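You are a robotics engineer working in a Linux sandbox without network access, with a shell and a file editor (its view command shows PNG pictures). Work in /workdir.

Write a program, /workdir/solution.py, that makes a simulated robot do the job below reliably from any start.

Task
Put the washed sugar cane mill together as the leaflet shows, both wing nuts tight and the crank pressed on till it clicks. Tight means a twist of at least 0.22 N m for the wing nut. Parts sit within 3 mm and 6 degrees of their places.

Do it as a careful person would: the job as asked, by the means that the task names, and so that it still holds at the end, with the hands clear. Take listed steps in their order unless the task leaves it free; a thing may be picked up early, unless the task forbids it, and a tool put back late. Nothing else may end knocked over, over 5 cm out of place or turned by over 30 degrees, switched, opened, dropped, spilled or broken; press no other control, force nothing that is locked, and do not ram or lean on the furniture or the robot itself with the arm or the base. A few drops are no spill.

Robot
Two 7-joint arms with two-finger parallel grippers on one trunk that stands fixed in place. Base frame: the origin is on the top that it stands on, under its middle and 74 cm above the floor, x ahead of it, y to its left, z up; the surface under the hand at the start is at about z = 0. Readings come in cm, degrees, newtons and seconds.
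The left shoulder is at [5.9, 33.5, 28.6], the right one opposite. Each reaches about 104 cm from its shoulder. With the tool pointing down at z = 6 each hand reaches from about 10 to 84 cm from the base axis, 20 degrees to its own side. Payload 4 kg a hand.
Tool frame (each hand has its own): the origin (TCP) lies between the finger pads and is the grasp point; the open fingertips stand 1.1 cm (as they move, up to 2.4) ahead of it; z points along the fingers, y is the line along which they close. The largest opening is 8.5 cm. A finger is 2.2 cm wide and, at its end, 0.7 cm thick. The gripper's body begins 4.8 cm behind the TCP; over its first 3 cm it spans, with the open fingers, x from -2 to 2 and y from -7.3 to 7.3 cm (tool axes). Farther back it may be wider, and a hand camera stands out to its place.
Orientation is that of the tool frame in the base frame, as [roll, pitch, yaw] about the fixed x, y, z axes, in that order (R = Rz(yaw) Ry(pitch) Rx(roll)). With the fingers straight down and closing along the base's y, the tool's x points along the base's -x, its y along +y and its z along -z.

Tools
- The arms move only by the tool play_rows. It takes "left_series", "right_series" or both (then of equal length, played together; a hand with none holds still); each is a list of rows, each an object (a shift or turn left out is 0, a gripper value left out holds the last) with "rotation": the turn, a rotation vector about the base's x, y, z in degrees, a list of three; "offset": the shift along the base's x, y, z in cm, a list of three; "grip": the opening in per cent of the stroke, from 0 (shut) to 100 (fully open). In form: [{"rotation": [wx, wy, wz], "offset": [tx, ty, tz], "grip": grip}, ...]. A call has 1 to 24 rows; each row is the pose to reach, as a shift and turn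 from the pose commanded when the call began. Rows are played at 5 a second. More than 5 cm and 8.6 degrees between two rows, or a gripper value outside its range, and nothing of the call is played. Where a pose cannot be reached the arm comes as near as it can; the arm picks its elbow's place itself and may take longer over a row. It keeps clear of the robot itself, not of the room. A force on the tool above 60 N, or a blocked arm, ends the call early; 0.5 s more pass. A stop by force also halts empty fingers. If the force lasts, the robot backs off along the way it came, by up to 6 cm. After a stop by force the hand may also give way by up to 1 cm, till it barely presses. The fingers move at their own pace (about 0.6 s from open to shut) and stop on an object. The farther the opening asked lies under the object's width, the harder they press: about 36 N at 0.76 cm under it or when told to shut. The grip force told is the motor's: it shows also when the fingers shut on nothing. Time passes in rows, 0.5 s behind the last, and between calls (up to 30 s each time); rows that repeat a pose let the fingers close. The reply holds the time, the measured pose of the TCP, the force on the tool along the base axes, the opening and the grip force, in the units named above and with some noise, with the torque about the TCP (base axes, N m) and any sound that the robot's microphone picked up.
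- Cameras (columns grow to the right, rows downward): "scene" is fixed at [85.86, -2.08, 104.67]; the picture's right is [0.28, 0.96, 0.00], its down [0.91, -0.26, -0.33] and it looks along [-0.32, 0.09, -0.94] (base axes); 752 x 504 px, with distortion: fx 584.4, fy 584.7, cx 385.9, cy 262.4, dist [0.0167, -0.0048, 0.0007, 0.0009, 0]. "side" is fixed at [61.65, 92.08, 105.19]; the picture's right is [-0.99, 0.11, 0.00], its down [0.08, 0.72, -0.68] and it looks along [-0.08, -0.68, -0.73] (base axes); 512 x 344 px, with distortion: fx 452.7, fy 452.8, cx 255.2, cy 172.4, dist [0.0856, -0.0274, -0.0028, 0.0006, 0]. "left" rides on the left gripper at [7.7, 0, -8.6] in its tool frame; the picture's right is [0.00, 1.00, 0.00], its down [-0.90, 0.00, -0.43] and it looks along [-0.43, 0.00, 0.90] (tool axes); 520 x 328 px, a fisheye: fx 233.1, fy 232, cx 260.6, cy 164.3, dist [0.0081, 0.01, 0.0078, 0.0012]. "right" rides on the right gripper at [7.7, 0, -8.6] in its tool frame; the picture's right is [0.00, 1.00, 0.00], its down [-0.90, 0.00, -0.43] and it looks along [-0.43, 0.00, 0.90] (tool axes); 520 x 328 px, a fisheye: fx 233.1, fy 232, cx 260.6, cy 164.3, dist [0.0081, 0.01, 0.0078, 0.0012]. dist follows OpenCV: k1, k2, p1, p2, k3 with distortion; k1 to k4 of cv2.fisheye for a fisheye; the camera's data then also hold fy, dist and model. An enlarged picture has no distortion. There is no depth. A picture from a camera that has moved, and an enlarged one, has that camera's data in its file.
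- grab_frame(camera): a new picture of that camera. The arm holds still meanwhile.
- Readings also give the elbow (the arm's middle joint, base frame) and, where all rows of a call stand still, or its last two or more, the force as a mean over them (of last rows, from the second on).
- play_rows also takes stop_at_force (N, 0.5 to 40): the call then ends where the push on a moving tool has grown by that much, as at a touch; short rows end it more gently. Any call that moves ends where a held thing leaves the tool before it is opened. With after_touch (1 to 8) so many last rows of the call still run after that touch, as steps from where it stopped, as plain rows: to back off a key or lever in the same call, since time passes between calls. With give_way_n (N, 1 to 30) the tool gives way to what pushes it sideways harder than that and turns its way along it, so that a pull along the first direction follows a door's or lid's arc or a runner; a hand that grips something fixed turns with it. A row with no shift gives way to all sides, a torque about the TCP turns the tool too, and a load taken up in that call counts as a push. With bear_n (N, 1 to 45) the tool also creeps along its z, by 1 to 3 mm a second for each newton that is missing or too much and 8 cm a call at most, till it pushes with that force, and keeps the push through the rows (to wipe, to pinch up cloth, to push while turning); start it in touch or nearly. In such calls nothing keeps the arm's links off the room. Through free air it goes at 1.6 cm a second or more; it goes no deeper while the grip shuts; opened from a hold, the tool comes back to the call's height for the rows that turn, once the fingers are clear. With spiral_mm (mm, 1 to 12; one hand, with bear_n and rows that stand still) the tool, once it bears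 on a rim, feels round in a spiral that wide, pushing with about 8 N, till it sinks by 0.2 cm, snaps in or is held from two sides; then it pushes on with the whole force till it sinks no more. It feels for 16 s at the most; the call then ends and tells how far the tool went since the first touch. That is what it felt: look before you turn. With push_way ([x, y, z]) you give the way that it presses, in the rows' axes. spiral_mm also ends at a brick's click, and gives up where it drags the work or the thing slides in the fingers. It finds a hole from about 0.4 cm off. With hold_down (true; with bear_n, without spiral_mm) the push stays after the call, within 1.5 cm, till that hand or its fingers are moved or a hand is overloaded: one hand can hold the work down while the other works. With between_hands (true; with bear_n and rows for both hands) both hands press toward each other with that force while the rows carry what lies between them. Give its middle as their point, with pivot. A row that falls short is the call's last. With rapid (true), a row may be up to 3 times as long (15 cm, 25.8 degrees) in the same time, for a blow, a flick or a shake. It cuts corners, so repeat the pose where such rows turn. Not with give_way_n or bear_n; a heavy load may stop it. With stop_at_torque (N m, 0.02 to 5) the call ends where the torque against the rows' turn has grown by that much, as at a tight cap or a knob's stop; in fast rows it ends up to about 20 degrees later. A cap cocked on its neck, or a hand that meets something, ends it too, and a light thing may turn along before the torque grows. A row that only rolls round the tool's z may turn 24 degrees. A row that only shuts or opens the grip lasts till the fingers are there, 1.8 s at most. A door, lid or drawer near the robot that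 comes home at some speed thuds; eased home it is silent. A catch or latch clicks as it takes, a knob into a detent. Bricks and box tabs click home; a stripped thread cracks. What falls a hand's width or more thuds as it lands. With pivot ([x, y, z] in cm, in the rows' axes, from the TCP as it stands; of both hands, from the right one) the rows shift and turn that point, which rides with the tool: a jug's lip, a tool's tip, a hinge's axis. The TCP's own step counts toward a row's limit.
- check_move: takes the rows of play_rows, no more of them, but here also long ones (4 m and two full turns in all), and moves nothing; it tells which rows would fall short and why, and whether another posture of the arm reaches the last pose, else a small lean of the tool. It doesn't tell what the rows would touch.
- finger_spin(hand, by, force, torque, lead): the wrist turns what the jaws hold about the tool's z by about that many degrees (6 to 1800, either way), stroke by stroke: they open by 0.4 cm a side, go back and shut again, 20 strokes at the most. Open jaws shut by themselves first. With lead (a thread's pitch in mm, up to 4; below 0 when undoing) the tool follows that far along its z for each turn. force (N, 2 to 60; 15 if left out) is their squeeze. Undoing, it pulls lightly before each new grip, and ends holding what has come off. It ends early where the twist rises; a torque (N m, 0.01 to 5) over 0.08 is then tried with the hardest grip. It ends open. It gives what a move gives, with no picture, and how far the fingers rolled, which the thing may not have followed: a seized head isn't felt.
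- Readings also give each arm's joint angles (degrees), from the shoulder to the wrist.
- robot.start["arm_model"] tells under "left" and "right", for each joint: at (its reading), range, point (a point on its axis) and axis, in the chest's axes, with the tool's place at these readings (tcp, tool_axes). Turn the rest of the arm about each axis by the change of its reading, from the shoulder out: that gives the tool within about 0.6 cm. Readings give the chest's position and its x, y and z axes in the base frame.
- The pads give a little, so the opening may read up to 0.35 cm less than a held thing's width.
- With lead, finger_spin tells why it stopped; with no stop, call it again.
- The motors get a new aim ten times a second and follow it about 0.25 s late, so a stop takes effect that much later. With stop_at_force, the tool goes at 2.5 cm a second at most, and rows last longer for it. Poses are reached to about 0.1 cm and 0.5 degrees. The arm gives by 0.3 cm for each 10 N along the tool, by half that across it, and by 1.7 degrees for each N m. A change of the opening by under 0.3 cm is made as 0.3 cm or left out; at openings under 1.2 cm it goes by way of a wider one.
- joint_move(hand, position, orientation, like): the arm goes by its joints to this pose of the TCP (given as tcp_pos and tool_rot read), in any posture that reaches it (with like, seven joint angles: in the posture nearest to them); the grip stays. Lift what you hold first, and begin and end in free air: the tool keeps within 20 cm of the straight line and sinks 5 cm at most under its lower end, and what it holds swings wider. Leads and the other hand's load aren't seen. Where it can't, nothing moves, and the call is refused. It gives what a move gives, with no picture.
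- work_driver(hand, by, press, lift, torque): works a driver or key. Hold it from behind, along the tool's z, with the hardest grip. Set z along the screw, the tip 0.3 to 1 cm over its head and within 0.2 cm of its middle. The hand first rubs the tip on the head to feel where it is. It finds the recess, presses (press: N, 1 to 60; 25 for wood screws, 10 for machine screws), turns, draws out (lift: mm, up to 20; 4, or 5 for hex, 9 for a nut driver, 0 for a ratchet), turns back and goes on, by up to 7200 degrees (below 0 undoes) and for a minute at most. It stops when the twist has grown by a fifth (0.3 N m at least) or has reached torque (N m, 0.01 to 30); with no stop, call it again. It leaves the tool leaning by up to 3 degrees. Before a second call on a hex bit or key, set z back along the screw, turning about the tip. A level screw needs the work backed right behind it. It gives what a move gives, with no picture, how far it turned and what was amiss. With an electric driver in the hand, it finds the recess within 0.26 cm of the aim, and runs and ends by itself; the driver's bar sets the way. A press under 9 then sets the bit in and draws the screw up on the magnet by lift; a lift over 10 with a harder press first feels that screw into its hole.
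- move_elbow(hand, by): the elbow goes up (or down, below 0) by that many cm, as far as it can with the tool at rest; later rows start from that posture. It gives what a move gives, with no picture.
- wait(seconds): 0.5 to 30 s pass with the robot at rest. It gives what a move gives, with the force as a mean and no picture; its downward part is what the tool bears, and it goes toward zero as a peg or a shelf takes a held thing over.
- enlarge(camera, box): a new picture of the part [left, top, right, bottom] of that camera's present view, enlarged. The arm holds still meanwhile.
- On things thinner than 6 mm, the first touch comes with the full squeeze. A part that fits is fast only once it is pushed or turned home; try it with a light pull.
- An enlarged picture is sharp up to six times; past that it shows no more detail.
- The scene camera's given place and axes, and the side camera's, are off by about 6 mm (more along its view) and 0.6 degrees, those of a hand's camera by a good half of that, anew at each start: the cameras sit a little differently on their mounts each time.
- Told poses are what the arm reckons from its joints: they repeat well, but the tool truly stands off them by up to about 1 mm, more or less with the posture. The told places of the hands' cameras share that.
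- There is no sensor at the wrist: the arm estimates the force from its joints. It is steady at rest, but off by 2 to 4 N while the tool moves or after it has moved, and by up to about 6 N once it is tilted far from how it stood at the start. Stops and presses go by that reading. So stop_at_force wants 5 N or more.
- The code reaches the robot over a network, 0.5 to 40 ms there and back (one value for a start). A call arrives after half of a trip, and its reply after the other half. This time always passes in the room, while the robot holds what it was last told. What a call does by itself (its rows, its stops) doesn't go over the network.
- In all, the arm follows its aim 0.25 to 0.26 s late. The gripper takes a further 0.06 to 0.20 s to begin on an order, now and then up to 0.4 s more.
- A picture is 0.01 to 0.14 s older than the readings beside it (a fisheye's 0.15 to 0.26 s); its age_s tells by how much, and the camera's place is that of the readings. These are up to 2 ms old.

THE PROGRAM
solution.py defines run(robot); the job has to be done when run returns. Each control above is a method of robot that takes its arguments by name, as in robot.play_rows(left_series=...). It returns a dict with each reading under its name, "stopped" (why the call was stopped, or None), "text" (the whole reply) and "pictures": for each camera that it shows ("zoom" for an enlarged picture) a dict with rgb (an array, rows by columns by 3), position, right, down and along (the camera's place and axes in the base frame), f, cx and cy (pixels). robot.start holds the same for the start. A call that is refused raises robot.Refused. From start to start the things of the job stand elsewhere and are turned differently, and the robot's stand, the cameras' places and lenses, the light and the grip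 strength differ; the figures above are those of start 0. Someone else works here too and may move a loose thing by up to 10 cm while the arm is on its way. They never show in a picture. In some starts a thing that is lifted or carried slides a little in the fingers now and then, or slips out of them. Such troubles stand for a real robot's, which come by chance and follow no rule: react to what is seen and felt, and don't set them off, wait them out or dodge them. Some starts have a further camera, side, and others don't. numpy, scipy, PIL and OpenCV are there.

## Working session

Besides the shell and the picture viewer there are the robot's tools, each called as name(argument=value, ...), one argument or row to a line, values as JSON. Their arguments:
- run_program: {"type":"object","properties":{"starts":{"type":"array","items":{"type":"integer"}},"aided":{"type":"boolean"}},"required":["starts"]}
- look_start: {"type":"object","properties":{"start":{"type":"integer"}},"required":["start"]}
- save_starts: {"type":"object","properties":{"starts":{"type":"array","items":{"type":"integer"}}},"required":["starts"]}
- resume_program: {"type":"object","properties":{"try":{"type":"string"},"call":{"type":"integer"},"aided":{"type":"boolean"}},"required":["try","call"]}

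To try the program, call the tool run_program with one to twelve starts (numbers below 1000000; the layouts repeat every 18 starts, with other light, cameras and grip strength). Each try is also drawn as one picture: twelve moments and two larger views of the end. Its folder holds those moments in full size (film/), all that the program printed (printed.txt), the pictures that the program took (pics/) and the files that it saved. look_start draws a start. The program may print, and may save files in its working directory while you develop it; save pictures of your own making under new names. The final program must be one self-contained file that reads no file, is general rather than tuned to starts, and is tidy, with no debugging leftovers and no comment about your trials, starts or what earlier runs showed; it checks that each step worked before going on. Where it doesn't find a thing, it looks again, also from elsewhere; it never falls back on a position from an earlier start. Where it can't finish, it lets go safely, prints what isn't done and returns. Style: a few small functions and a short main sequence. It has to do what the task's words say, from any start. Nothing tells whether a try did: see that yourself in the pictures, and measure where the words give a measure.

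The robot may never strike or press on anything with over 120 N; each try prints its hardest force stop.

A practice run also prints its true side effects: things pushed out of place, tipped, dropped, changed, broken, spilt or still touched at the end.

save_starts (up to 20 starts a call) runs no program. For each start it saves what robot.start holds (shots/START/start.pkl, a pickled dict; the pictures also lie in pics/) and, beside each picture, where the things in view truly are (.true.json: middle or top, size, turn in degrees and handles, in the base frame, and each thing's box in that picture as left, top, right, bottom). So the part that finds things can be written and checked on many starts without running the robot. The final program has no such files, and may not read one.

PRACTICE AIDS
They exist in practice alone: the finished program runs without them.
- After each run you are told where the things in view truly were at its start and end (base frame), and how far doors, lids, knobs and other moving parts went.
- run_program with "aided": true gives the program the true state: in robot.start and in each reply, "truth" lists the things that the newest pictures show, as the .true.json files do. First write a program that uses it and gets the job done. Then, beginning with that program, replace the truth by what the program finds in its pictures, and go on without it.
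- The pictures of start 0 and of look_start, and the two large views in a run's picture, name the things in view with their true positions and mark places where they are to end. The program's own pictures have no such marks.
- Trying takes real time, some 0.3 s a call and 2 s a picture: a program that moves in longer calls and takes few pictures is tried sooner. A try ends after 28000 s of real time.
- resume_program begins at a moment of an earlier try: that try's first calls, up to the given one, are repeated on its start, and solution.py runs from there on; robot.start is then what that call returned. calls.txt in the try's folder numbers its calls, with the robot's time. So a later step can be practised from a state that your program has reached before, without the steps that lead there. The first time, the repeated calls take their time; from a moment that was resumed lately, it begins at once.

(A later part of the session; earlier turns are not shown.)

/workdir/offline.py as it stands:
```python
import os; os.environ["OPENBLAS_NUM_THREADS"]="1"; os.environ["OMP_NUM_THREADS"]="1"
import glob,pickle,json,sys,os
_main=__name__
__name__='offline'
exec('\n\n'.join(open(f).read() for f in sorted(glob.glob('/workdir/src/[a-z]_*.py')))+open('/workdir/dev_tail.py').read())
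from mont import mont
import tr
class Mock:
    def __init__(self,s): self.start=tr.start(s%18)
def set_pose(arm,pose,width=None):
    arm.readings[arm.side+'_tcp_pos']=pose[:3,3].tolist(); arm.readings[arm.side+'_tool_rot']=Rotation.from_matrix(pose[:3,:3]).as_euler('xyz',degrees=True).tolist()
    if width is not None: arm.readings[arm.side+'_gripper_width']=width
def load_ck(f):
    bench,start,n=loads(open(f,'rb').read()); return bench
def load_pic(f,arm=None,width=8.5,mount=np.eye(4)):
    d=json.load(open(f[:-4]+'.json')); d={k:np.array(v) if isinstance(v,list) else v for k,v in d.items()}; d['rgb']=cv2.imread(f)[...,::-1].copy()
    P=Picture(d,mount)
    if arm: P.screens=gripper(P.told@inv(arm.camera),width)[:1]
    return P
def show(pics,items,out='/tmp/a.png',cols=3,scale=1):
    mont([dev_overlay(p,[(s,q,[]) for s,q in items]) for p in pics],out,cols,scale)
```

```bash
cd /workdir && cat src/e_bench.py src/f_plans.py
```

```text
# ---------------------------------------------------------------- what stands where, and getting about

DOWN = axes((0, 0, 0), -Y, -Z)
CUBE = box(SIDES, SIDES, SIDES)
NOWHERE = shift(z=-1000)


class Thing:
    """A thing on the table, or, once it has a seat, a part that sits in the frame."""

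    def __init__(self, kind, pose):
        self.kind, self.shape, self.pose, self.seat = kind, kind.shape, pose, None

    @property
    def middle(self):
        return self.kind.middle(self.pose)

    @property
    def corners(self):
        return apply(self.pose, self.shape.corners)


class Bench:
    """The robot's arms and what it knows of the table."""

    def __init__(self, robot):
        self.robot, self.things, self.frame, self.table = robot, [], None, None
        readings = dict(robot.start)
        self.left, self.right = self.arms = [Arm(robot, side, readings) for side in ('left', 'right')]
        self.scene_mount = np.eye(4)
        self.fixtures = [(MAST, np.eye(4))] + [(COLUMN, shift(*arm.shoulder[:2])) for arm in self.arms]

    def all_of(self, *kinds):
        return [thing for thing in self.things if thing.kind in kinds]

    def placed(self, *but):
        """The things that no hand holds, as a list of (shape, pose)."""
        but = (*but, *(arm.held for arm in self.arms))
        return [(thing.shape, thing.pose) for thing in self.things if thing not in but]

    def set_frame(self, pose):
        self.frame.pose = pose
        for thing in self.things:
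            thing.pose = thing.pose if thing.seat is None else pose @ thing.seat

    def other(self, arm):
        return self.right if arm is self.left else self.left

    def nearest_first(self, point):
        return sorted(self.arms, key=lambda arm: np.linalg.norm(point - arm.shoulder))

    def from_edge(self, point):
        """How far inside the table's outline a point lies."""
        return cv2.pointPolygonTest(self.table, (float(point[0]), float(point[1])), True)

    def level(self, point):
        """The height of the table or board under a point."""
        return max([0.0] + [BOARD_TOP for board in self.all_of(*BOARDS)
                            if board.shape.distance(apply(inv(board.pose), [[*point[:2], BOARD_TOP / 2]]))[0] < 0])

    def room(self, arm, pose, width, enough, *but):
        """How far the arm at this pose keeps from everything, but no more than enough."""
        body, other = arm.body(pose, width), self.other(arm)
        spare = clearance(body, other.body(other.pose, other.width), enough + 3) - 3
        return min(spare, clearance(body[1:], self.fixtures, enough),
                   clearance(body, self.placed(*but), enough), *(lowest(*piece) for piece in body))


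def raised(pose, height):
    return shift(z=max(0.0, height - pose[2, 3])) @ pose


def waypoints(arm, start, goal):
    """Poses that a way from start to goal may pass: some over both ends and some strewn over the table."""
    poses = [shift(z=rise) @ end for end in (start, goal) for rise in (4, 10, 18, 28)]
    poses += [arm.links(arm.posture(shift(z=4) @ end) - np.eye(6)[1] * back + np.eye(6)[4] * back * keep)[2]
              for end in (start, goal) for back in (10, 22, 35) for keep in (0, 1)]
    poses += [arm.links(posture)[2] for posture in np.random.default_rng(0).uniform(LOWEST, HIGHEST, (1500, 6))]
    return [pose for pose in poses if arm.slack(pose) > 1 and pose[2, 2] < 0.05 and 12 < pose[0, 3] and pose[2, 3] < 55
            and abs(pose[1, 3]) < 68]


def route(bench, arm, start, goal):
    """The corners of a short, free way from start to goal; None if there is none."""
    poses = [start, goal, *waypoints(arm, start, goal)]
    postures = np.array([arm.posture(pose) for pose in poses]) * [1, 1, 0.7, 0.5, 0.5, 0.2]
    lengths = np.linalg.norm(postures[:, None] - postures, axis=2) + 3
    rooms = [min(bench.room(arm, end, arm.width, 1.5) - 0.4, 0.8) for end in (start, goal)]

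    @functools.lru_cache(None)
    def free(a, b):
        for pose in arm.sweep(poses[a], poses[b], 2, 8):
            margin = min(2.5, *(room + 0.12 * gap(pose, end)[0] for room, end in zip(rooms, (start, goal))))
            if bench.room(arm, pose, arm.width, max(margin, 0) + 0.1) < margin:
                return False
        return True

    for _ in range(400):
        previous, path = dijkstra(lengths, indices=1, return_predecessors=True)[1], [0]
        while path[-1] > 1 or len(path) == 1:
            path.append(previous[path[-1]])
        if path[-1] < 0:
            return None
        blocked = next((pair for pair in zip(path, path[1:]) if not free(*pair)), None)
        if blocked is None:
            return [poses[k] for k in path]
        lengths[blocked] = lengths[blocked[::-1]] = np.inf
    return None


def travel(bench, arm, goal):
    """Takes the hand through free air to the goal."""
    corners = route(bench, arm, arm.pose, goal)
    if corners is None:
        raise Trouble(f'the {arm.side} arm has no free way')
    step, angle = (3.5, 7.0) if arm.held else (6.0, 18.0)
    poses = [pose for a, b in zip(corners, corners[1:]) for pose in (*arm.sweep(a, b, step, angle), b)]
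    for part in (*(poses[k:k + 20] for k in range(0, len(poses), 20)), [goal]):
        arm.raise_elbow()
        if arm.play(part, rapid=not arm.held) or gap(arm.pose, part[-1])[0] > 1.5:
            raise Trouble(f'the {arm.side} arm was stopped on its way')


def go(bench, arm, goal):
    """Like travel, after the other arm has made way."""
    park(bench, bench.other(arm))
    travel(bench, arm, goal)


def parking(arm):
    return shift(22, arm.outward * 62, 38) @ turn(Z * arm.outward * 60) @ DOWN


def park(bench, arm):
    if gap(arm.pose, parking(arm))[0] > 2:
        travel(bench, arm, parking(arm))


# ---------------------------------------------------------------- finding the things

def scene_picture(bench):
    """A sharp picture of the whole table."""
    height, width = bench.robot.start['pictures']['scene']['rgb'].shape[:2]
    boxes = [[max(0, i * width / 3 - 4), max(0, j * height / 3 - 3),
              min(width, (i + 1) * width / 3 + 4), min(height, (j + 1) * height / 3 + 3)]
             for i in range(3) for j in range(3)]
    tiles = [bench.robot.enlarge(camera='scene', box=part)['pictures']['zoom'] for part in boxes]
    return Picture(mosaic(tiles), bench.scene_mount, bench.fixtures)


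def sightings(bench, picture, kind, spots, cell, *but):
    """(merit, share of edges confirmed, pose) of what looks like this kind near the spots, the best first."""
    others = [(thing.shape, thing.pose) for thing in bench.things
              if thing not in but and (thing.kind not in BOARDS or kind in BOARDS)]
    hidden = cv2.dilate(picture.covered(others + picture.screens), np.ones((9, 9))) > 0
    ground = picture.on_level(np.indices(hidden.shape)[::-1, ::8, ::8].transpose(1, 2, 0), 0.0)
    beyond = np.array([[bench.from_edge(point) < 0.5 for point in row] for row in ground], np.uint8)
    hidden |= cv2.resize(beyond, hidden.shape[::-1], interpolation=cv2.INTER_NEAREST) > 0
    clues, found = Clues(picture, kind, np.mean(spots, 0), cell, hidden), []
    for pose, top in clues.search(spots):
        middle, eye = kind.middle(pose), picture.pose[:3, 3]
        rise = bench.level(middle) * (kind in PARTS)
        pose = shift(*(eye - middle) * rise / (eye - middle)[2]) @ pose
        pose, share = at_rest([picture], kind, pose, others, 0.2 + kind.shape.radius / 8)
        found.append((2 * share + clues.likeness(pose, top)[clues.half, clues.half], share, pose))
    return sorted(found, key=lambda sighting: -sighting[0])


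def table_spots(bench, step, around=(45, 0), reach=75):
    """Points on the table, step apart, within reach of a place."""
    offsets = np.arange(-(reach // step), reach // step + 1) * step
    spots = [np.array([around[0] + x, around[1] + y, 0.0]) for x in offsets for y in offsets]
    return [spot for spot in spots if bench.from_edge(spot) > -step / 2]


def add_best(bench, picture, kind):
    """Notes the thing of this kind that the picture shows best. Returns the merit of that sighting."""
    merit, _, pose = (*sightings(bench, picture, kind, table_spots(bench, 16), 10), (0, 0, NOWHERE))[0]
    bench.things.append(Thing(kind, pose))
    return merit


def add_leaflet(bench, pictures):
    """Notes the leaflet: a light card that faces the frame, with the green table before and beside it."""
    card = apply(CARD, [(x, y, 0) for x in np.linspace(-20, 20, 11) for y in (1, 4, 9, 15, 22, 28)])
    around = np.vstack([[(x, -11, 0) for x in np.linspace(-20, 20, 11)],
                        apply(CARD, [(22.5 * side, y, 0) for side in SIDES for y in (1, 3, 5, 8, 11, 14)])])
    points, weights = np.vstack([card, around]), np.r_[np.ones(len(card)), np.full(len(around), -2.0)]
    spots, best = np.array(table_spots(bench, 1.5, bench.frame.middle / 4, 40)), (-np.inf, None)
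    votes = [np.pad((p.colours['light'] - p.colours['green']) * (1 - p.covered(p.screens)), 1) for p in pictures]
    for rotation in (turn(Z * yaw) for yaw in range(0, 360, 3)):
        facing = spots[unit(spots - bench.frame.middle) @ rotation[:3, 1] > 0.3]
        scores = np.zeros(len(facing))
        for picture, vote in zip(pictures, votes):
            pixels = np.clip(picture.project(facing[:, None] + apply(rotation, points)) + 1, 0, picture.size + 1).astype(int)
            scores += vote[pixels[..., 1], pixels[..., 0]] @ weights
        if len(facing) and scores.max() > best[0]:
            best = scores.max(), shift(*facing[scores.argmax()]) @ rotation
    bench.things.append(Thing(LEAFLET, refine(pictures[-1:], LEAFLET.shape, best[1], [1, 1, 0.01, 0.01, 0.01, 3], [], 2.5)[0]))


def viewpoints(bench, arm, target, distance, leans, roll):
    """Free poses of the hand from which its camera looks at the target; those with an early lean and the
    wrist near that roll come first."""
    poses = []
    for (rank, lean), yaw in itertools.product(enumerate(leans), range(0, 360, 15)):
        tool = turn(Z * yaw) @ DOWN @ turn(Y * lean)
        pose = shift(*target - apply(tool @ arm.camera, [0, -0.15 * distance, distance])) @ tool
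        if arm.slack(pose) > 6:
            poses.append((35 * rank + abs(arm.posture(pose)[5] - roll), pose))
    return (pose for _, pose in sorted(poses, key=lambda pair: pair[0])
            if clearance(arm.body(pose, 8.5), bench.placed(), 3) >= 3
            and clearance(gripper(pose, 8.5), bench.fixtures, 3) >= 3)


def calibrate(bench, arm):
    """Looks at the frame from several sides to learn how the hand's camera truly sits, and where the frame is."""
    frame, pictures = bench.frame, []
    for roll, leans in ((-110, (25, 5)), (-50, (-25, -10, 5)), (50, (-25, -10, 5)), (110, (25, 5))):
        go(bench, arm, next(viewpoints(bench, arm, frame.middle, 27, leans, roll)))
        pictures.append(arm.look(frame.corners))
    rough = refine(pictures, frame.shape, flat(frame.pose), [2, 2, 0.01, 0.01, 0.01, 4], [], 2.5)[0]
    numbers = 0.0
    for scale in (0.3, 0.6, 1.0):
        small = [picture.shrunk(scale) for picture in pictures]
        numbers, shares = fit(lambda n: [(p, p.told @ nudge(n[6:]), frame.shape, moved(frame.shape, rough, n[:6]), [])
                                         for p in small],
                              [1, 1, 0.01, 0.01, 0.01, 2, 0.4, 0.4, 0.6, 0.4, 0.4, 0.4], (5, 4, 3, 2), numbers)
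    if min(shares) < 0.25:
        raise Trouble('the frame is not where it seemed to be')
    arm.mount = nudge(numbers[6:])
    bench.set_frame(moved(frame.shape, rough, numbers[:6]))


def survey(bench):
    """Gets the cameras to agree and notes everything on the table. Returns the parts that it isn't sure of."""
    for arm in bench.arms:
        arm.slide(raised(arm.pose, 40), 4.5)
        arm.swing_to(parking(arm))
    picture = scene_picture(bench)
    bench.table, bench.things = table_outline(picture), []
    if add_best(bench, picture, FRAME) < 1:
        raise Trouble('the frame is not to be seen')
    bench.frame = bench.things[0]
    go(bench, bench.right, shift(*bench.frame.pose[:2, 3] - (5, 8), 36) @ DOWN @ turn(Y * -6))
    add_leaflet(bench, [picture, bench.right.look()])
    told = bench.frame.middle
    for arm in (bench.right, bench.left):
        calibrate(bench, arm)
    picture.mount = bench.scene_mount = inv(picture.told) @ shift(*(bench.frame.middle - told) * [1, 1, 0]) @ picture.pose
    for kind in BOARDS:
        add_best(bench, picture, kind)
        bench.things[-1].pose = kind.nearest(bench.things[-1].pose, bench.frame.pose)
    return [bench.things[-1] for kind in PARTS if add_best(bench, picture, kind) < 1.9]
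# ---------------------------------------------------------------- ways to hold and to carry the parts

STAND_OFF = 4.5
Carry = collections.namedtuple('Carry', 'cost grip start end')


class Grip:
    """The tool's pose in a part's own axes, the part's width there, and whether it can be fitted so."""

    def __init__(self, pose, width, final, cost, play=0.35):
        self.pose, self.width, self.final, self.cost, self.play = pose, width, final, cost, play
        self.opening = min(8.4, width + 1.5)


def grips(point, closing, approach, width, bite, leans=(0,), final=False, cost=0):
    """Grips whose fingertips reach by bite past a point. They lean about the line of closing, best by the first lean."""
    return [Grip(axes(point, side * closing, apply(turn(closing * lean), approach)) @ shift(z=bite - fingertip(width)),
                 width, final, cost + abs(lean - leans[0])) for lean in leans for side in SIDES]


LEANS = (0, 12, -12, 25, -25)
# These grips are for a nut that stands on its wings; they would miss the low wing of one that lies on its side.
HIGH_TIPS = grips((0, -0.29, 0.9), X, -Y, 3.55, 0, (0,), True) + grips((0, 0.085, 1.12), X, -Y, 3.55, 0, (15,), True, 60)
GRIPS = {
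    PAN: grips((0, -7.45, 2.2), Y, -Z, 0.3, 1.15, (0,), True) + grips((0, -7.45, 2.2), Y, -Z, 0.3, 0.9, LEANS, True, 10)
    + grips((0, 7.45, 2.2), Y, -Z, 0.3, 1.2, LEANS) + grips((0, -7.45, 2.2), Y, -Z, 0.3, 1.2, LEANS)
    + grips((4.05, 0, 2.2), X, -Z, 0.3, 1.2, LEANS) + grips((-4.05, 0, 2.2), X, -Z, 0.3, 1.2, LEANS),
    SIEVE: grips((0, 0, 4.2), Y, -Z, 0.3, 1.4, LEANS, True) + grips((0, 0, 3.4), X, -Y, 7.4, 0.13, (0,), True, 20),
    LOWER: grips((0, 0, 0), Y, -Z, 3.9, 0.9, LEANS, True),
    DRIVE: grips((0.3, 0, 0), Y, -Z, 3.95, 0.9, LEANS, True),
    BLOCK: grips((0, 0, 1.6), X, -Z, 1.8, 1.0, (0,), True) + grips((0, 0, 1.6), X, -Z, 1.8, 1.5, LEANS)
    + grips((0, 0, 0), Y, -X, 2.38, 0.0, (-45, -30, -60)) + grips((0, 0, 0), X, -Y, 1.8, 0.0, (45, 30, 60)),
    PLATE: grips((0, 0, 0.4), Y, -Z, 5.6, 0.8, LEANS, True),
    NUT: grips((0, 0, 2.2), Y, -Z, 0.35, 0.8, (0,), True) + grips((0, -0.76, 1.5), X, -Y, 3.55, 0, (0,), True)
    + grips((0, -0.48, 0.95), X, -Y, 3.55, 0, (15,), True, 15) + grips((0, -0.3, 1.0), X, -Y, 3.55, 0, (25,), True, 70)
    + HIGH_TIPS,
    CRANK: grips((1.1, 0, 0), Y, -X, 2.6, 0.5, (-40, -25, -55, -10, -65), True)
    + grips((4.8, 0, -7.5), Z, Y, 2.6, 0.5, (45, 30, 60, 0, -30)) + grips((4.8, 0, -7.5), Z, -Y, 2.6, 0.5, (-45, -30, -60, 0, 30)),
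}


def pinches(thing):
    """Rough grips, good only for moving the thing to a better place."""
    pose, found = thing.kind.level(thing.pose), []
    along = axes(thing.middle, pose[:3, np.abs(pose[2, :3]).argmin()], -Z)
    for yaw, lean, lift in itertools.product(range(0, 360, 15), (0, 30, -30), (0.05, 0.45, 0.9)):
        tool = along @ turn(Z * yaw) @ turn(Y * lean)
        tool = shift(z=thing.corners[:, 2].min() + lift + 1.1 * abs(tool[2, 0]) - tool[2, 3]) @ tool
        points = apply(inv(tool) @ thing.pose, thing.shape.skin)
        span = points[(np.abs(points[:, 0]) < 1.1) & (points[:, 2] < 0), 1]
        if len(span) and 0.2 < np.ptp(span) < 7.5:
            tool = tool @ shift(0, (span.min() + span.max()) / 2, -fingertip(np.ptp(span)))
            found.append(Grip(inv(pose) @ tool, np.ptp(span), False, 30 * np.ptp(span) + 100 * lift + abs(lean), 2.0))
    return found


def awkwardness(bench, arm, thing, pose, grip):
    """What it costs the arm to hold the thing at this pose with this grip; inf if it can't."""
    tool = pose @ grip.pose
    back, lean = tool @ shift(z=-STAND_OFF), tilt_of(tool[:3, 2], -Z)
    if lean > 91 or min(arm.slack(tool), arm.slack(back), arm.slack(shift(z=5) @ tool)) < 3:
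        return np.inf
    if thing.kind is NUT and abs(pose[2, 2]) < 0.2 and grip in HIGH_TIPS:
        return np.inf
    boards = bench.all_of(*BOARDS)
    floors, others = [(board.shape, board.pose) for board in boards], bench.placed(thing, *boards)
    hands = [gripper(tool, grip.width), gripper(tool, grip.opening), gripper(back, grip.opening)]
    if any(min(lowest(*piece) for piece in hand) < -0.2 or clearance(hand, floors, 0.0) < -0.2 for hand in hands[:2]):
        return np.inf
    room = min(clearance(hand + arm.body(tool, 0)[:2], others + bench.fixtures[:1], 1.5) for hand in hands)
    posture = arm.posture(tool)
    strain = max(0, 25 - arm.slack(tool)) + 0.05 * abs(posture[5]) + 0.1 * abs(posture[3])
    return np.inf if room < 0.1 else grip.cost + 0.5 * lean + strain + 15 / room


def ways(bench, arm, thing, among, *poses):
    """For each of these grips that is possible at one of the poses, its least cost and the pose that gives it."""
    variants = [variant for pose in poses for variant in thing.kind.variants(pose)]
    costs = {grip: min(((awkwardness(bench, arm, thing, variant, grip), variant) for variant in variants),
                       key=lambda pair: pair[0]) for grip in among}
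    return {grip: pair for grip, pair in costs.items() if pair[0] < np.inf}


def best_carry(first, second, more=0.0):
    """The cheapest carry with a grip that two sets of ways share; more is added to its cost."""
    return min((Carry(first[grip][0] + second[grip][0] + more, grip, first[grip][1], second[grip][1])
                for grip in first if grip in second), key=lambda carry: carry.cost, default=Carry(np.inf, None, None, None))


def free_spots(bench, arm, thing):
    """Bare places on the table or on a board where the arm works easily, the best first."""
    heights = np.full((400, 400), -1.0, np.float32)
    solids = [np.c_[bench.table, np.zeros(len(bench.table))]]
    solids += [apply(pose, solid) for shape, pose in bench.placed(thing) + bench.fixtures for solid in shape.solids]
    for solid in sorted(solids, key=lambda corners: corners[:, 2].max()):
        cv2.fillConvexPoly(heights, cv2.convexHull((solid[:, 1::-1] * 2 + 200).round().astype(np.int32)), solid[:, 2].max())
    room = sum(cv2.distanceTransform(np.uint8(np.abs(heights - level) < 0.1), cv2.DIST_L2, 5) for level in (0, BOARD_TOP)) / 2
    places = np.dstack([*(np.indices(heights.shape) - 200) / 2, heights])
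    reach = {hand: np.linalg.norm((places - hand.shoulder)[..., :2], axis=2) for hand in bench.arms}
    merits = 6 * np.minimum(room - thing.shape.radius, 6) - np.abs(reach[arm] - 48) \
        - 0.3 * np.linalg.norm(places - thing.middle, axis=2)
    merits[(room < thing.shape.radius + 1) | (places[..., 0] < 15) | (np.minimum(*reach.values()) < 27) | (reach[arm] > 70)] = -np.inf
    spots = []
    while len(spots) < 4 and merits.max() > -np.inf:
        spots.append(places.reshape(-1, 3)[merits.argmax()])
        merits[np.linalg.norm(places - spots[-1], axis=2) < 10] = -np.inf
    return spots


def plan(bench, thing, goals):
    """(arm, carry, whether it ends at a goal) for the first of the fewest carries that lead to a goal."""
    kind = thing.kind
    arms = bench.nearest_first(thing.middle)
    takes = {arm: ways(bench, arm, thing, GRIPS[kind], thing.pose) for arm in arms}
    fits = {arm: ways(bench, arm, thing, [grip for grip in GRIPS[kind] if grip.final], *goals) for arm in arms}
    for arm in arms:
        if best_carry(takes[arm], fits[arm]).grip:
            return arm, best_carry(takes[arm], fits[arm]), True

    @functools.lru_cache(None)
    def stopovers(fitter, spot):
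        """The thing's poses at a spot, and what it costs to get to the goal from each in one carry and in two."""
        poses = [shift(*spot) @ turn(Z * yaw) @ rest for rest in kind.rests for yaw in range(0, 360, 30)]
        stops = [ways(bench, fitter, thing, GRIPS[kind], pose) for pose in poses]
        one = [best_carry(stop, fits[fitter]).cost for stop in stops]
        return poses, one, [min(best_carry(stop, other, more).cost for other, more in zip(stops, one)) for stop in stops]

    for further, arm, fitter in itertools.product((1, 2), arms, [arm for arm in arms if fits[arm]]):
        if further == 2:
            rough = ways(bench, arm, thing, pinches(thing), thing.pose)
            takes[arm].update(sorted(rough.items(), key=lambda item: item[1][0])[:8])
        for spot in free_spots(bench, fitter, thing) if takes[arm] else ():
            stops = stopovers(fitter, tuple(spot))
            carries = [best_carry(takes[arm], ways(bench, arm, thing, takes[arm], pose), more)
                       for pose, more in zip(stops[0], stops[further]) if more < np.inf]
            if any(carry.grip for carry in carries):
                return arm, min(carries, key=lambda carry: carry.cost), False
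    raise Trouble(f'no hand has a grip for the {kind.name}')
```

```bash
cd /workdir && cat src/g_handling.py src/h_steps.py src/i_main.py
```

```text
# ---------------------------------------------------------------- looking at a part, taking it and setting it down

def around(points, margin):
    return (points[:, None] + margin * CUBE).reshape(-1, 3)


def view(bench, target, distance):
    """Brings a hand's camera over the target. Returns that arm."""
    for arm in bench.nearest_first(target):
        roll = np.clip(arm.posture(arm.pose)[5], -60, 60)
        for pose in viewpoints(bench, arm, target, distance, (25, 10, -5, 40, -20, 55), roll):
            arm.set_width(8.5)
            go(bench, arm, pose)
            return arm
    raise Trouble('no hand can look there')


def inspect(bench, thing, spot):
    """Looks closely for the thing at a spot on the table. Returns the picture if it is there."""
    size, middle = thing.shape.radius, np.r_[spot[:2], bench.level(spot) + 1.5]
    picture = view(bench, middle, 19 + 0.8 * size).look(middle + (size + 2) * CUBE * [1, 1, 0])
    seen = sightings(bench, picture, thing.kind, [middle * [1, 1, 0]], 3, thing)
    if seen and seen[0][0] > 1.6:
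        thing.pose = seen[0][2]
        return picture
    return None


def guesses(bench, thing):
    """Spots where the thing may be: where it was, then what wide views show near there, from afar and all over."""
    def shown(picture, spots, cell):
        return [thing.kind.middle(pose) for merit, _, pose in sightings(bench, picture, thing.kind, spots, cell, thing)[:1]
                if merit > 1.0]

    def near(spot):
        try:
            return shown(view(bench, spot * [1, 1, 0], 30).look(), table_spots(bench, 7, spot, 14), 4.5)
        except Trouble:
            return []

    if thing.pose is not NOWHERE:
        yield thing.middle
        yield from near(thing.middle)
    for arm in bench.arms:
        park(bench, arm)
    yield from shown(scene_picture(bench), table_spots(bench, 16), 10)
    for spot in (*(board.middle for board in bench.all_of(*BOARDS)), *table_spots(bench, 26, reach=55)):
        yield from near(spot)


def locate(bench, thing):
    """Finds a loose thing exactly. Returns a close picture of it."""
    for spot in guesses(bench, thing):
        picture = inspect(bench, thing, spot)
        if picture:
            return picture
    thing.pose = NOWHERE
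    raise Trouble(f'the {thing.kind.name} is not to be seen')


def grasp(bench, arm, thing, pose, grip, *pictures):
    """Shuts the fingers on the thing, which has about this pose; the pictures show it from elsewhere.

    Returns by how much the thing is rolled from the pose that the grip is made for.
    """
    arm.set_width(grip.opening)
    go(bench, arm, pose @ grip.pose @ shift(z=-STAND_OFF))
    pictures = [*pictures, arm.look(around(thing.corners, 0.7))]
    thing.pose, share = at_rest(pictures, thing.kind, thing.pose, bench.placed(thing), 0.6)
    if share < 0.25:
        raise Trouble(f'the {thing.kind.name} has moved')
    tool = thing.kind.nearest(thing.pose, pose) @ grip.pose
    tool = shift(z=max(0, bench.level(tool[:3, 3]) - 0.05 - lowest(*gripper(tool, grip.width)[0]))) @ tool
    arm.slide(tool @ shift(z=-STAND_OFF))
    arm.slide(tool, stop_at_force=7)
    if gap(arm.pose, tool)[0] > 0.35:
        arm.slide(tool @ shift(z=-STAND_OFF))
        raise Trouble(f'something is in the way of the hand at the {thing.kind.name}')
    arm.set_width(0)
    if arm.width < EMPTY or abs(arm.width + 0.1 - grip.width) > grip.play:
        arm.set_width(grip.opening)
        arm.slide(tool @ shift(z=-STAND_OFF))
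        raise Trouble(f'the {thing.kind.name} is not between the fingers')
    rolled = inv(thing.kind.level(thing.pose)) @ thing.pose
    arm.held, arm.in_hand = thing, inv(grip.pose) @ rolled
    thing.pose = arm.taken_from = arm.pose @ arm.in_hand
    return rolled


def take(bench, arm, thing, carry, picture):
    """Picks the thing up. Returns the pose that it will have at the end of the carry."""
    rolled = grasp(bench, arm, thing, carry.start, carry.grip, picture)
    if carry.grip.final:
        see_held(bench, arm, arm.look(around(thing.corners, 0.5)), 0.1, 0.02)
    arm.slide(shift(z=3) @ arm.pose, 1.0)
    return carry.end @ rolled


def see_held(bench, arm, picture, across=0.02, down=0.2):
    """Corrects where the held thing sits between the pads. It is expected to have slid by so many cm across and down,
    and by much more only if the picture leaves no doubt."""
    thing, tool = arm.held, arm.pose
    pads = axes(apply(tool, (0, 0, fingertip(arm.width) - 0.7)), tool[:3, 1], Z - tool[:3, 1] * tool[2, 1])
    loose = np.r_[0, 0, 0, 6 * np.abs((inv(pads) @ thing.pose)[:3, 2])] * (thing.kind is NUT and arm.width > 1)
    near, far = (refine([picture], thing.shape, tool @ arm.in_hand, loose + spread, bench.placed(), doubt, pads)
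                 for spread, doubt in (([across, 0.03, down, 0.2, 0.2, 0.2], 0.6), ([0.05, 0.03, 0.6, 0.2, 8, 0.2], 1.2)))
    thing.pose, share = far if far[1] > near[1] + 0.12 else near
    arm.in_hand = inv(tool) @ thing.pose
    return share


def bring(arm, pose):
    """The pose of the tool that puts the held thing at this pose."""
    return pose @ inv(arm.in_hand)


def let_go(bench, arm):
    """Opens the fingers, if they hold anything, and draws them back."""
    if arm.held:
        arm.held.pose, arm.held = arm.pose @ arm.in_hand, None
        bench.set_frame(bench.frame.pose)
        arm.set_width(arm.width + 1.5)
        arm.slide(arm.pose @ shift(z=-STAND_OFF), 1.5)


def set_down(bench, arm, pose):
    """Stands the held thing on the table."""
    go(bench, arm, bring(arm, shift(z=2.0) @ pose))
    if not arm.slide(bring(arm, shift(z=0.4) @ pose), 0.4, stop_at_force=6):
        arm.slide(bring(arm, shift(z=-0.1) @ pose), 0.1, stop_at_force=6)
    let_go(bench, arm)
# ---------------------------------------------------------------- fitting the parts

# The places of the parts in the frame's axes, in the leaflet's order; a nut's is where its thread begins.
SEATS = {PAN: [shift(0, PAN_Y, 1.4)], SIEVE: [shift(0, PAN_Y - 3.5, 1.8)], LOWER: [shift(0, AXIS_Y, 6.35)],
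         BLOCK: [shift(side * POST_X, AXIS_Y, 8.45) for side in SIDES], DRIVE: [shift(0, AXIS_Y, 10.55)],
         PLATE: [shift(0, AXIS_Y, 13.0)], NUT: [shift(*stud, 14.4) for stud in STUDS],
         CRANK: [shift(7.4, AXIS_Y, 10.55)]}
# The heights over its seat at which a part is lined up anew; it is lowered to the last one.
HEIGHTS = {PAN: (12.5, 1.3, 0), SIEVE: (2.6, 0), LOWER: (8.0, 0), BLOCK: (6.6, 4.2), DRIVE: (3.8, 0), PLATE: (2.7, 0),
           NUT: (1.3, 0), CRANK: (0,)}
OVER_MILL = 16.5
NUT_HOME = 13.8
TIGHT = 0.45


def see_frame(bench, arm, picture):
    """Corrects the frame's pose from a picture of the hand's camera."""
    frame = bench.frame
    screens = bench.placed(frame) + arm.body(arm.pose, arm.width)[4:]
    pose, share = refine([picture], frame.shape, flat(frame.pose), [0.2, 0.2, 0.05, 0.1, 0.1, 0.4], screens, 0.8)
    if share < 0.3:
        raise Trouble('the frame is not where it was')
    bench.set_frame(pose)


def come_over(bench, arm, place):
    """Carries the held part over a place in the frame's axes, high enough to clear the mill."""
    tool = bring(arm, bench.frame.pose @ place)
    rise = OVER_MILL - min(lowest(*piece) for piece in arm.body(tool, arm.width))
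    while rise > 1 and arm.slack(shift(z=rise) @ tool) < 3:
        rise -= 1
    go(bench, arm, shift(z=max(rise, 1)) @ tool)


def line_up(bench, arm, place):
    """Brings the held part to a place in the frame's axes, by sight of both."""
    thing = arm.held
    for _ in range(3):
        thing.pose = arm.pose @ arm.in_hand
        corners = np.vstack([thing.corners, apply(bench.frame.pose @ shift(z=-2) @ place, thing.shape.corners)])
        picture = arm.look(around(corners, 0.5 + 3 / thing.shape.radius))
        see_frame(bench, arm, picture)
        see_held(bench, arm, picture)
        goal = bring(arm, bench.frame.pose @ place)
        miss = gap(arm.pose, goal)
        arm.slide(goal, 1.5)
        if miss[0] < 0.15 and miss[1] < 1.0:
            return


def ease_in(arm, goal, way, short):
    """Moves the held part along way to the tool's goal, feeling round for the opening if it stops too far short."""
    arm.slide(goal, 0.5, stop_at_force=7)
    if (goal - arm.pose)[:3, 3] @ way > short:
        arm.slide(shift(*way * -0.2) @ arm.pose)
        arm.play([arm.pose] * 3, bear_n=6, spiral_mm=4, push_way=way.tolist())
    if (goal - arm.pose)[:3, 3] @ way > short:
        raise Trouble(f'the {arm.held.kind.name} does not go in')


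def lower_in(bench, arm, seat):
    """Lowers the held part into its seat."""
    heights = HEIGHTS[arm.held.kind]
    come_over(bench, arm, shift(z=heights[0]) @ seat)
    for here, there in zip(heights, heights[1:]):
        line_up(bench, arm, shift(z=here) @ seat)
        ease_in(arm, bring(arm, bench.frame.pose @ shift(z=there - 0.1) @ seat), -Z, 0.5)


def hold_mill(bench, arm):
    """Steadies the mill by its top plate, as far from the other arm as it can."""
    plate = bench.all_of(PLATE)[0]
    cost, tool, grip = min(((awkwardness(bench, arm, plate, pose, grip)
                             - 20 * bench.room(arm, pose @ grip.pose, grip.opening, 4, *bench.things), pose @ grip.pose, grip)
                            for pose in PLATE.variants(plate.pose) for grip in GRIPS[PLATE]), key=lambda option: option[0])
    if cost == np.inf:
        raise Trouble('no hand can hold the mill')
    arm.set_width(grip.opening)
    travel(bench, arm, tool @ shift(z=-STAND_OFF))
    arm.slide(tool, stop_at_force=7)
    arm.set_width(0)
    arm.held, arm.in_hand = plate, inv(grip.pose)
    if abs(arm.width - grip.width) > grip.play:
        raise Trouble('the top plate is not between the fingers')


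def is_fast(arm, way):
    """Pulls lightly at the held thing. Tells whether it stays, and leaves it in the middle of its play."""
    start = arm.pose[:3, 3]
    arm.play([shift(*way * 0.9) @ arm.pose] * 3)
    moved_by = (arm.pose[:3, 3] - start) @ way
    arm.play([shift(*way * -0.75) @ arm.pose] * 3)
    return moved_by < 0.6


def press_on(bench, arm, seat):
    """Presses the held crank onto the shaft till it clicks, while the other hand holds the mill."""
    come_over(bench, arm, shift(x=3.2) @ seat)
    line_up(bench, arm, shift(x=3.2) @ seat)
    hold_mill(bench, bench.other(arm))
    line_up(bench, arm, shift(x=2.6) @ seat)
    inward, arm.heard = -bench.frame.pose[:3, 0], ''
    ease_in(arm, bring(arm, bench.frame.pose @ seat), inward, 0.8)
    for force in (30, 42):
        arm.play([arm.pose] * 12, bear_n=force, push_way=inward.tolist())
        if 'snap' in arm.heard:
            break
    if not is_fast(arm, -inward):
        raise Trouble('the crank does not click on')


def twist(arm):
    """The torque with which the held thing resists a turn about the tool's z."""
    return -arm.reading('wrist_torque') @ arm.pose[:3, 2]


def is_tight(arm):
    """Turns the nut on by small steps from a slack start. Tells whether it resists with the torque wanted."""
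    slack = twist(arm)
    for _ in range(5):
        arm.play([arm.pose @ turn(Z * 3)] * 3)
        if twist(arm) - slack > TIGHT:
            return True
    return False


def tighten(bench, nut):
    """Turns a nut down its stud, half a turn to a grip, till it is tight."""
    grip = GRIPS[NUT][0]
    cost, arm, pose = min(((awkwardness(bench, arm, nut, pose, grip), arm, pose)
                           for arm in bench.arms for pose in NUT.variants(nut.pose)), key=lambda option: option[0])
    if cost == np.inf:
        raise Trouble('no hand can turn the wing nut')
    grasp(bench, arm, nut, pose, grip)
    place = nut.seat[:3, 3].copy()
    for _ in range(24):
        angles = np.linspace(0, min(180, 90 - arm.posture(arm.pose)[5]), 24)[1:]
        stopped = angles[0] > 0 and arm.play([arm.pose @ turn(Z * angle) for angle in angles], stop_at_torque=0.4)
        tight = stopped and is_tight(arm)
        place[2] = NUT_HOME if tight else max(place[2] - 0.04, NUT_HOME + 0.1)
        nut.seat = axes(place, (inv(bench.frame.pose) @ arm.pose @ arm.in_hand)[:3, 1], Z)
        if tight:
            return let_go(bench, arm)
        if arm.posture(arm.pose)[5] > 45:
            arm.set_width(4.6)
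            arm.play([arm.pose @ turn(Z * -22.5 * k) for k in range(1, 9)], rapid=True)
            arm.raise_elbow()
            arm.slide(bring(arm, bench.frame.pose @ nut.seat @ turn(Z * 180)))
            arm.set_width(0)
    raise Trouble('the wing nut does not get tight')


def check_seat(bench, arm, thing):
    """Looks whether a part that the hand has let go of sits in its place."""
    picture = arm.look(around(thing.corners, 1.0))
    screens = bench.placed(thing)
    near, far = (refine([picture], thing.shape, thing.pose, spread, screens, doubt)
                 for spread, doubt in (([0.1, 0.1, 0.03, 0.2, 0.2, 1], 0.4), ([0.3, 0.3, 0.6, 4, 4, 4], 1.2)))
    return near, far


def fit_part(bench, thing, seat):
    """Carries a part to its seat, by way of the table where it needs another grip."""
    above = shift(z=HEIGHTS[thing.kind][-1])
    yaws = range(0, 180, 15) if thing.kind is NUT else [0]
    for _ in range(4):
        picture = locate(bench, thing)
        arm, carry, final = plan(bench, thing, [bench.frame.pose @ above @ seat @ turn(Z * yaw) for yaw in yaws])
        end = take(bench, arm, thing, carry, picture)
        if final:
            seat = inv(bench.frame.pose @ above) @ end
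            (press_on if thing.kind is CRANK else lower_in)(bench, arm, seat)
            thing.seat = seat
            for hand in (arm, bench.other(arm)):
                let_go(bench, hand)
            return check_seat(bench, arm, thing)
        set_down(bench, arm, end)
    raise Trouble(f'the {thing.kind.name} does not come to lie so that it can be fitted')
# ---------------------------------------------------------------- the job

def free_hands(bench):
    """Puts what the hands hold back where it came from, or else just lets go of it."""
    for arm in bench.arms:
        arm.call('wait', seconds=0.5)
        if arm.held and arm.held.seat is None:
            away = bench.frame.pose[:3, 0] if arm.held.kind is CRANK else Z
            arm.slide(shift(*away * 3) @ arm.pose, 0.5)
            set_down(bench, arm, arm.taken_from)
        let_go(bench, arm)


def attempt(bench, tries, step, *arguments):
    """Does a step, setting things in order and trying again when it goes wrong."""
    for _ in range(tries):
        try:
            free_hands(bench)
            return step(bench, *arguments)
        except (Trouble, bench.robot.Refused) as trouble:
            print(f'{step.__name__}: {trouble}')
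    raise Trouble(f'{step.__name__} failed {tries} times')


def assemble(bench):
    for thing in attempt(bench, 2, survey):
        attempt(bench, 2, locate, thing)
    for kind, seats in SEATS.items():
        for thing, seat in zip(bench.all_of(kind), seats):
            attempt(bench, 6, fit_part, thing, seat)
            if kind is NUT:
                attempt(bench, 3, tighten, thing)
    for arm in bench.arms:
        attempt(bench, 2, park, arm)


def run(robot):
    bench = Bench(robot)
    try:
        assemble(bench)
    except Trouble as trouble:
        print(trouble)
```

```bash
cd /workdir && cat dev_tail.py dev_watch.py m_all.py lg.sh; cat t_plan.py
```

```text
# ================================================================ DEV HARNESS
import pickle, time, sys, io, os, base64, traceback, zlib
DEV = dict(n=0, fig=0, t0=time.time(), truth={})
_G = globals()
import types
sys.modules['sol'] = _m = types.ModuleType('sol')
for _n in ('Bench', 'Arm', 'Thing', 'Grip'):
    if _n in _G: _G[_n].__module__ = 'sol'; setattr(_m, _n, _G[_n])
_LOG = open('log.txt', 'w') if __name__ != 'offline' else sys.stdout
class _P(pickle.Pickler):
    def persistent_id(self, o):
        if isinstance(o, Kind): return ('kind', [k for k, v in _G.items() if v is o][0])
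        if isinstance(o, Shape):
            for k, v in _G.items():
                if v is o: return ('shape', k)
                if isinstance(v, Kind) and v.shape is o: return ('kshape', k)
            return ('fingers', round(float(o.solids[1][:, 1].min() * 2), 1))
        if isinstance(o, Proxy): return ('robot', '')
        if isinstance(o, Picture): return ('pic', (o.data, o.mount, o.screens))
class _U(pickle.Unpickler):
    def persistent_load(self, p):
        t, k = p
        if t in ('kind', 'shape'): return _G[k]
        if t == 'kshape': return _G[k].shape
        if t == 'fingers': return fingers_shape(k)
        if t == 'pic': return Picture(*k)
        return DEV.get('robot')
    def find_class(self, m, n):
        return _G[n] if n in ('Bench', 'Arm', 'Thing', 'Grip') else super().find_class(m, n)
def dumps(o):
    b = io.BytesIO(); _P(b).dump(o); return b.getvalue()
def loads(b): return _U(io.BytesIO(b)).load()
def say(*a): print(f"[{DEV['n']} {time.time()-DEV['t0']:.0f}s]", *a, file=_LOG, flush=True)
def six(p): return np.r_[p[:3, 3].round(2), rotvec_of(p).round(1)].tolist()
class Proxy:
    def __init__(self, robot):
        self.r, self.start, self.Refused = robot, robot.start, robot.Refused
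        self.note(robot.start)
    def note(self, r):
        for t in r.get('truth') or []: DEV['truth'].setdefault(t['name'], {})[tuple(t['centre'])] = (DEV['n'], t)
    def __getattr__(self, name):
        def f(**k):
            try: r = getattr(self.r, name)(**k)
            except self.Refused as e:
                say('REFUSED', name, e); raise
            DEV['n'] += 1; self.note(r)
            extra = [l for l in r['text'].split('\n') if l and not l.startswith(('left_', 'right_', 'left joints', 'right joints', 'time_s', 'chest', 'truth'))] if name not in ('enlarge', 'grab_frame') else []
            if r['stopped'] or extra: say('   ', name, ' '.join(extra).replace('the force on the tool changed by as much as was asked; the commanded pose now lies on the row\'s line, as far along as the tool got', 'FORCE')[:600])
            return r
        return f
def dev_overlay(pic, items):
    im = np.ascontiguousarray(pic.data['rgb'].copy())
    for shape, pose, screens in items:
        for p in pic.edges(shape, pose, screens)[1]:
            u, v = p.round().astype(int); im[v, u] = (255, 0, 0)
    return im
def dev_save(tag, ims):
    DEV['fig'] += 1
    cv2.imwrite(f"d{DEV['n']:04d}_{DEV['fig']:03d}_{tag}.jpg", np.hstack(ims)[..., ::-1], [cv2.IMWRITE_JPEG_QUALITY, 92])
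def dev_truth(thing):
    names = [n for n in DEV['truth'] if thing.kind.name.split()[-1] in n and thing.kind.name.split()[0] in n]
    c = [v for n in names for v in DEV['truth'][n].values()]
    if not c: return ''
    n, t = min(c, key=lambda v: np.linalg.norm(thing.middle - v[1]['centre']))
    return f"err {(thing.middle - t['centre']).round(2).tolist()} yaw {np.degrees(np.arctan2(thing.pose[1,0],thing.pose[0,0])):.1f}/{t['yaw']} tilt {tilt_of(thing.pose[:3,2],Z):.1f}/{t['tilt']} (call {n})"
def checkpoint(bench, tag):
    open(f"ck_{DEV['n']:04d}_{tag}.pkl", 'wb').write(dumps((bench, {k: v for k, v in bench.robot.start.items()}, DEV['n'])))
    say('CHECKPOINT', tag)
def restore(robot, blob):
    DEV['robot'] = robot
    now = robot.start
    bench, start, DEV['n'] = loads(zlib.decompress(base64.b64decode(blob)))
    robot.start = start
    bench.left.readings.update({k: v for k, v in now.items() if k.startswith(('left_', 'right_'))})
    return bench
def watch(name, after=None, before=None):
    if name not in _G: return
    f = _G[name]
    def g(*a, **k):
        if before: before(*a, **k)
        r = f(*a, **k)
        if after: after(r, *a, **k)
        return r
    _G[name] = g
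watch('calibrate', lambda r, bench, arm: say('calibrated', arm.side, six(arm.mount), dev_truth(bench.frame)))
_fit = fit
def fit(scene, spread, reaches, start=0.0):
    r = _fit(scene, spread, reaches, start)
    DEV['last'] = (scene, r)
    return r
def show_last(tag):
    scene, (numbers, shares) = DEV['last']
    ims = {}
    for pic, cam, shape, pose, screens in scene(numbers):
        ims.setdefault(id(pic), (pic, []))[1].append((shape, pic.pose @ inv(cam) @ pose, screens))
    ims = [dev_overlay(*v) for v in ims.values()]
    h = max(i.shape[0] for i in ims)
    dev_save(tag, [np.pad(i, ((0, h - i.shape[0]), (0, 0), (0, 0))) for i in ims])
    return np.round(shares, 2).tolist()
watch('calibrate', lambda r, bench, arm: say('   shares', show_last('cal')))
watch('sightings', lambda r, bench, picture, kind, *a: say('sightings', kind.name, [(round(float(m), 2), round(float(s), 2)) for m, s, p in r], dev_truth(Thing(kind, r[0][2])) if r else ''))
def _added(r, bench, picture, kind, *a):
    t = bench.things[-1]
    if kind is SIEVE:
        say('final', [(t.kind.name, dev_truth(t)) for t in bench.things])
        dev_save('survey', [cv2.resize(dev_overlay(picture, [(t.shape, t.pose, []) for t in bench.things]), None, fx=1, fy=1)])
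watch('add_best', _added)
watch('add_leaflet', lambda r, bench, p: say('leaflet', dev_truth(bench.things[-1])))
def _refined(r, pictures, shape, pose, spread, screens, doubt, pivot=None):
    caller = sys._getframe(2).f_code.co_name
    if caller == 'at_rest': caller = sys._getframe(3).f_code.co_name
    if caller == '<genexpr>': caller = sys._getframe(3).f_code.co_name.replace('see_', '')
    if caller in ('sightings', 'calibrate', 'add_leaflet'): return
    name = [v.name for v in _G.values() if isinstance(v, Kind) and v.shape is shape]
    pv = shift(*apply(pose, shape.centre)) if pivot is None else pivot
    d = six(inv(pv) @ r[0] @ inv(pose) @ pv)
    ims = [dev_overlay(p, [(shape, r[0], screens)]) for p in pictures]
    dev_save(caller, ims)
    kind = [v for v in _G.values() if isinstance(v, Kind) and v.shape is shape]
    say('  ', caller, name, 'moved', d, 'share', round(r[1], 2), 'fig', DEV['fig'], dev_truth(Thing(kind[0], r[0])) if kind and shape is not FRAME.shape else '')
    open(f"f{DEV['fig']:03d}.pkl", 'wb').write(dumps((pictures, shape, pose, spread, screens, doubt, pivot, r)))
watch('refine', _refined)
watch('inspect', lambda r, bench, thing, spot: r and dev_save('inspect', [dev_overlay(r, [(thing.shape, thing.pose, [])])]))
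watch('plan', lambda r, bench, thing, goal: say('plan', thing.kind.name, r[0].side, 'grip', (GRIPS[thing.kind]+[r[1].grip]).index(r[1].grip), 'final', r[2], 'pick', r[0].posture(r[1].start @ r[1].grip.pose).round().tolist(), 'put', r[0].posture(r[1].end @ r[1].grip.pose).round().tolist(), six(r[1].end)[:3]))
watch('take', lambda r, bench, arm, thing, carry, first: say('taken', thing.kind.name, 'width', arm.width, 'force', arm.reading('gripper_force'), arm.reading('wrist_force').tolist(), 'in hand', six(arm.in_hand @ carry.grip.pose)))
_sw = Arm.set_width
def _set_width(self, w):
    _sw(self, w)
    if w == 0 and sys._getframe(1).f_code.co_name != 'tighten': say('   shut to', self.width, self.reading('wrist_force').tolist())
Arm.set_width = _set_width
watch('let_go', before=lambda bench, arm: arm.held and say('let go at', six(inv(DEV['bench'].frame.pose) @ arm.pose @ arm.in_hand), 'z', round((arm.pose @ arm.in_hand)[2, 3], 2), 'force', arm.reading('wrist_force').tolist()))
def dev_elbow(arm): return round(float(np.linalg.norm(arm.reading('elbow') - arm.links(arm.posture(arm.pose))[1][:3, 3])), 1)
def dev_state(arm, tag): say(tag, six(inv(DEV['bench'].frame.pose) @ arm.pose @ arm.in_hand), 'F', arm.reading('wrist_force').tolist(), 'T', arm.reading('wrist_torque').tolist(), 'w', arm.width, 'roll', arm.posture(arm.pose).round()[5], 'elbow', dev_elbow(arm), arm.readings['time_s'])
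watch('lower_in', lambda r, bench, arm, seat: dev_state(arm, 'lowered'))
watch('is_tight', lambda r, arm: dev_state(arm, f'tight {r}'), lambda arm: dev_state(arm, 'stopped'))

def print(*a, **k): say('PRINT', *a) if 'file' not in k else __import__('builtins').print(*a, **k)
watch('press_on', lambda r, bench, arm, seat: dev_state(arm, 'pressed'))
watch('is_fast', lambda r, arm, way: dev_state(arm, f'fast {r}'), lambda arm, way: dev_state(arm, 'snapped'))
watch('hold_mill', lambda r, bench, arm: say('holder', arm.posture(arm.pose).round().tolist(), arm.reading('wrist_force').tolist()))
watch('add_best', lambda r, bench, picture, kind: say('merit', kind.name, round(float(r), 2)))
_cnt = {}
watch('fit_part', lambda r, bench, thing, seat: checkpoint(bench, thing.kind.name.split()[-1]))
watch('tighten', lambda r, bench, thing: checkpoint(bench, 'tight'))
watch('survey', lambda r, bench: checkpoint(bench, 'survey'))
def dev_main(bench):
    if not BLOB:
        for thing in attempt(bench, 2, survey):
            attempt(bench, 2, locate, thing)
    for kind, seats in SEATS.items():
        for thing, seat in zip(bench.all_of(kind), seats):
            if thing.seat is None: attempt(bench, 3, fit_part, thing, seat)
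            if kind is NUT and thing.seat[2, 3] > NUT_HOME + 0.01: attempt(bench, 2, tighten, thing)
    for arm in bench.arms:
        attempt(bench, 2, park, arm)
    say('ALL DONE')
#!/bin/bash
grep -v "final \[\|^ *[~^]*$" runs/$1*/log.txt | sed 's/, /,/g' | cut -c1-${2:-220}
exec(open('/workdir/offline.py').read())
import time
class Sim:
    Refused=RuntimeError
    def __init__(self,b): self.b=b; self.rows=0; self.worst=(99,'')
    def play_rows(self,rapid=False,**k):
        for arm in self.b.arms:
            rows=k.get(arm.side+'_series')
            if not rows: continue
            st=arm.pose; prev=st
            for r in rows:
                p=turn(r.get('rotation',[0,0,0]))@st; p[:3,3]=st[:3,3]+r.get('offset',[0,0,0])
                d,a=gap(prev,p); assert d<=(15 if rapid else 5) and (a<=(25.8 if rapid else 8.6) or d<0.01 and a<=24),(d,a); prev=p; self.rows+=1
                s=arm.slack(p)
                if s<self.worst[0]: self.worst=(round(s),arm.side,arm.posture(p).round().tolist())
            w=rows[-1].get('grip'); w=None if w is None else (w*0.085 or DEV['w'])
            set_pose(arm,p,w)
        DEV['stop']=DEV.get('stop',0)-('stop_at_torque' in k)
        return {'stopped':'torque' if 'stop_at_torque' in k and DEV['stop']<=0 else None}
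Arm.raise_elbow=lambda self: None
Arm.look=lambda self,points=None: 'pic'
refine=lambda pictures,shape,pose,*a: (pose,0.8)
sightings=lambda bench,picture,kind,spots,cell,thing: [(3,0.8,thing.pose)]
_plan=plan
def plan(bench,thing,goal):
    t0=time.time(); arm,c,final=_plan(bench,thing,goal); DEV['w']=c.grip.width
    DEV['out'].append(f"{arm.side[0]}{(GRIPS[thing.kind]+[c.grip]).index(c.grip) if c.grip.play<1 else 'P'}"+('' if final else f"@{c.end[0,3]:.0f},{c.end[1,3]:.0f}")+f"({c.cost:.0f}"+(f" {time.time()-t0:.0f}s)" if time.time()-t0>3 else ')'))
    return arm,c,final
KINDS=[globals()[k] for k in sys.argv[1].split(',')] if sys.argv[1]!='all' else [PAN,SIEVE,LOWER,BLOCK,DRIVE,PLATE,NUT,CRANK]
is_tight=lambda arm: True
for s in map(int,sys.argv[2:]):
    b=load_ck(f'benches/{s}.pkl'); b.robot=sim=Sim(b); DEV['out']=[]
    for a in b.arms: a.robot=sim
    for board in b.all_of(*BOARDS): board.pose = board.kind.nearest(board.pose, b.frame.pose)
    for kind in (PAN,SIEVE,LOWER,BLOCK,DRIVE,PLATE,NUT,CRANK):
        for thing,seat in zip(b.all_of(kind),SEATS[kind]):
            if kind in KINDS:
                DEV['out'].append('| '+kind.name.split()[-1])
                try:
                    fit_part(b,thing,seat)
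                    if kind is NUT and thing.seat is not None: DEV['w']=0.35; DEV['stop']=3; tighten(b,thing)
                    if thing.seat is None and not any(a.held for a in b.arms): raise Trouble('loops')
                except Trouble as e:
                    DEV['out'].append(f'!!! {e} @{thing.middle.round()}')
                    for a in b.arms: a.held=None; set_pose(a,parking(a))
            thing.seat=seat if thing.seat is None else thing.seat; b.set_frame(b.frame.pose)
    print(s,f'yaw {rotvec_of(b.frame.pose)[2]:.0f}',' '.join(DEV['out']),'rows',sim.rows,'slack',sim.worst,flush=True)
```

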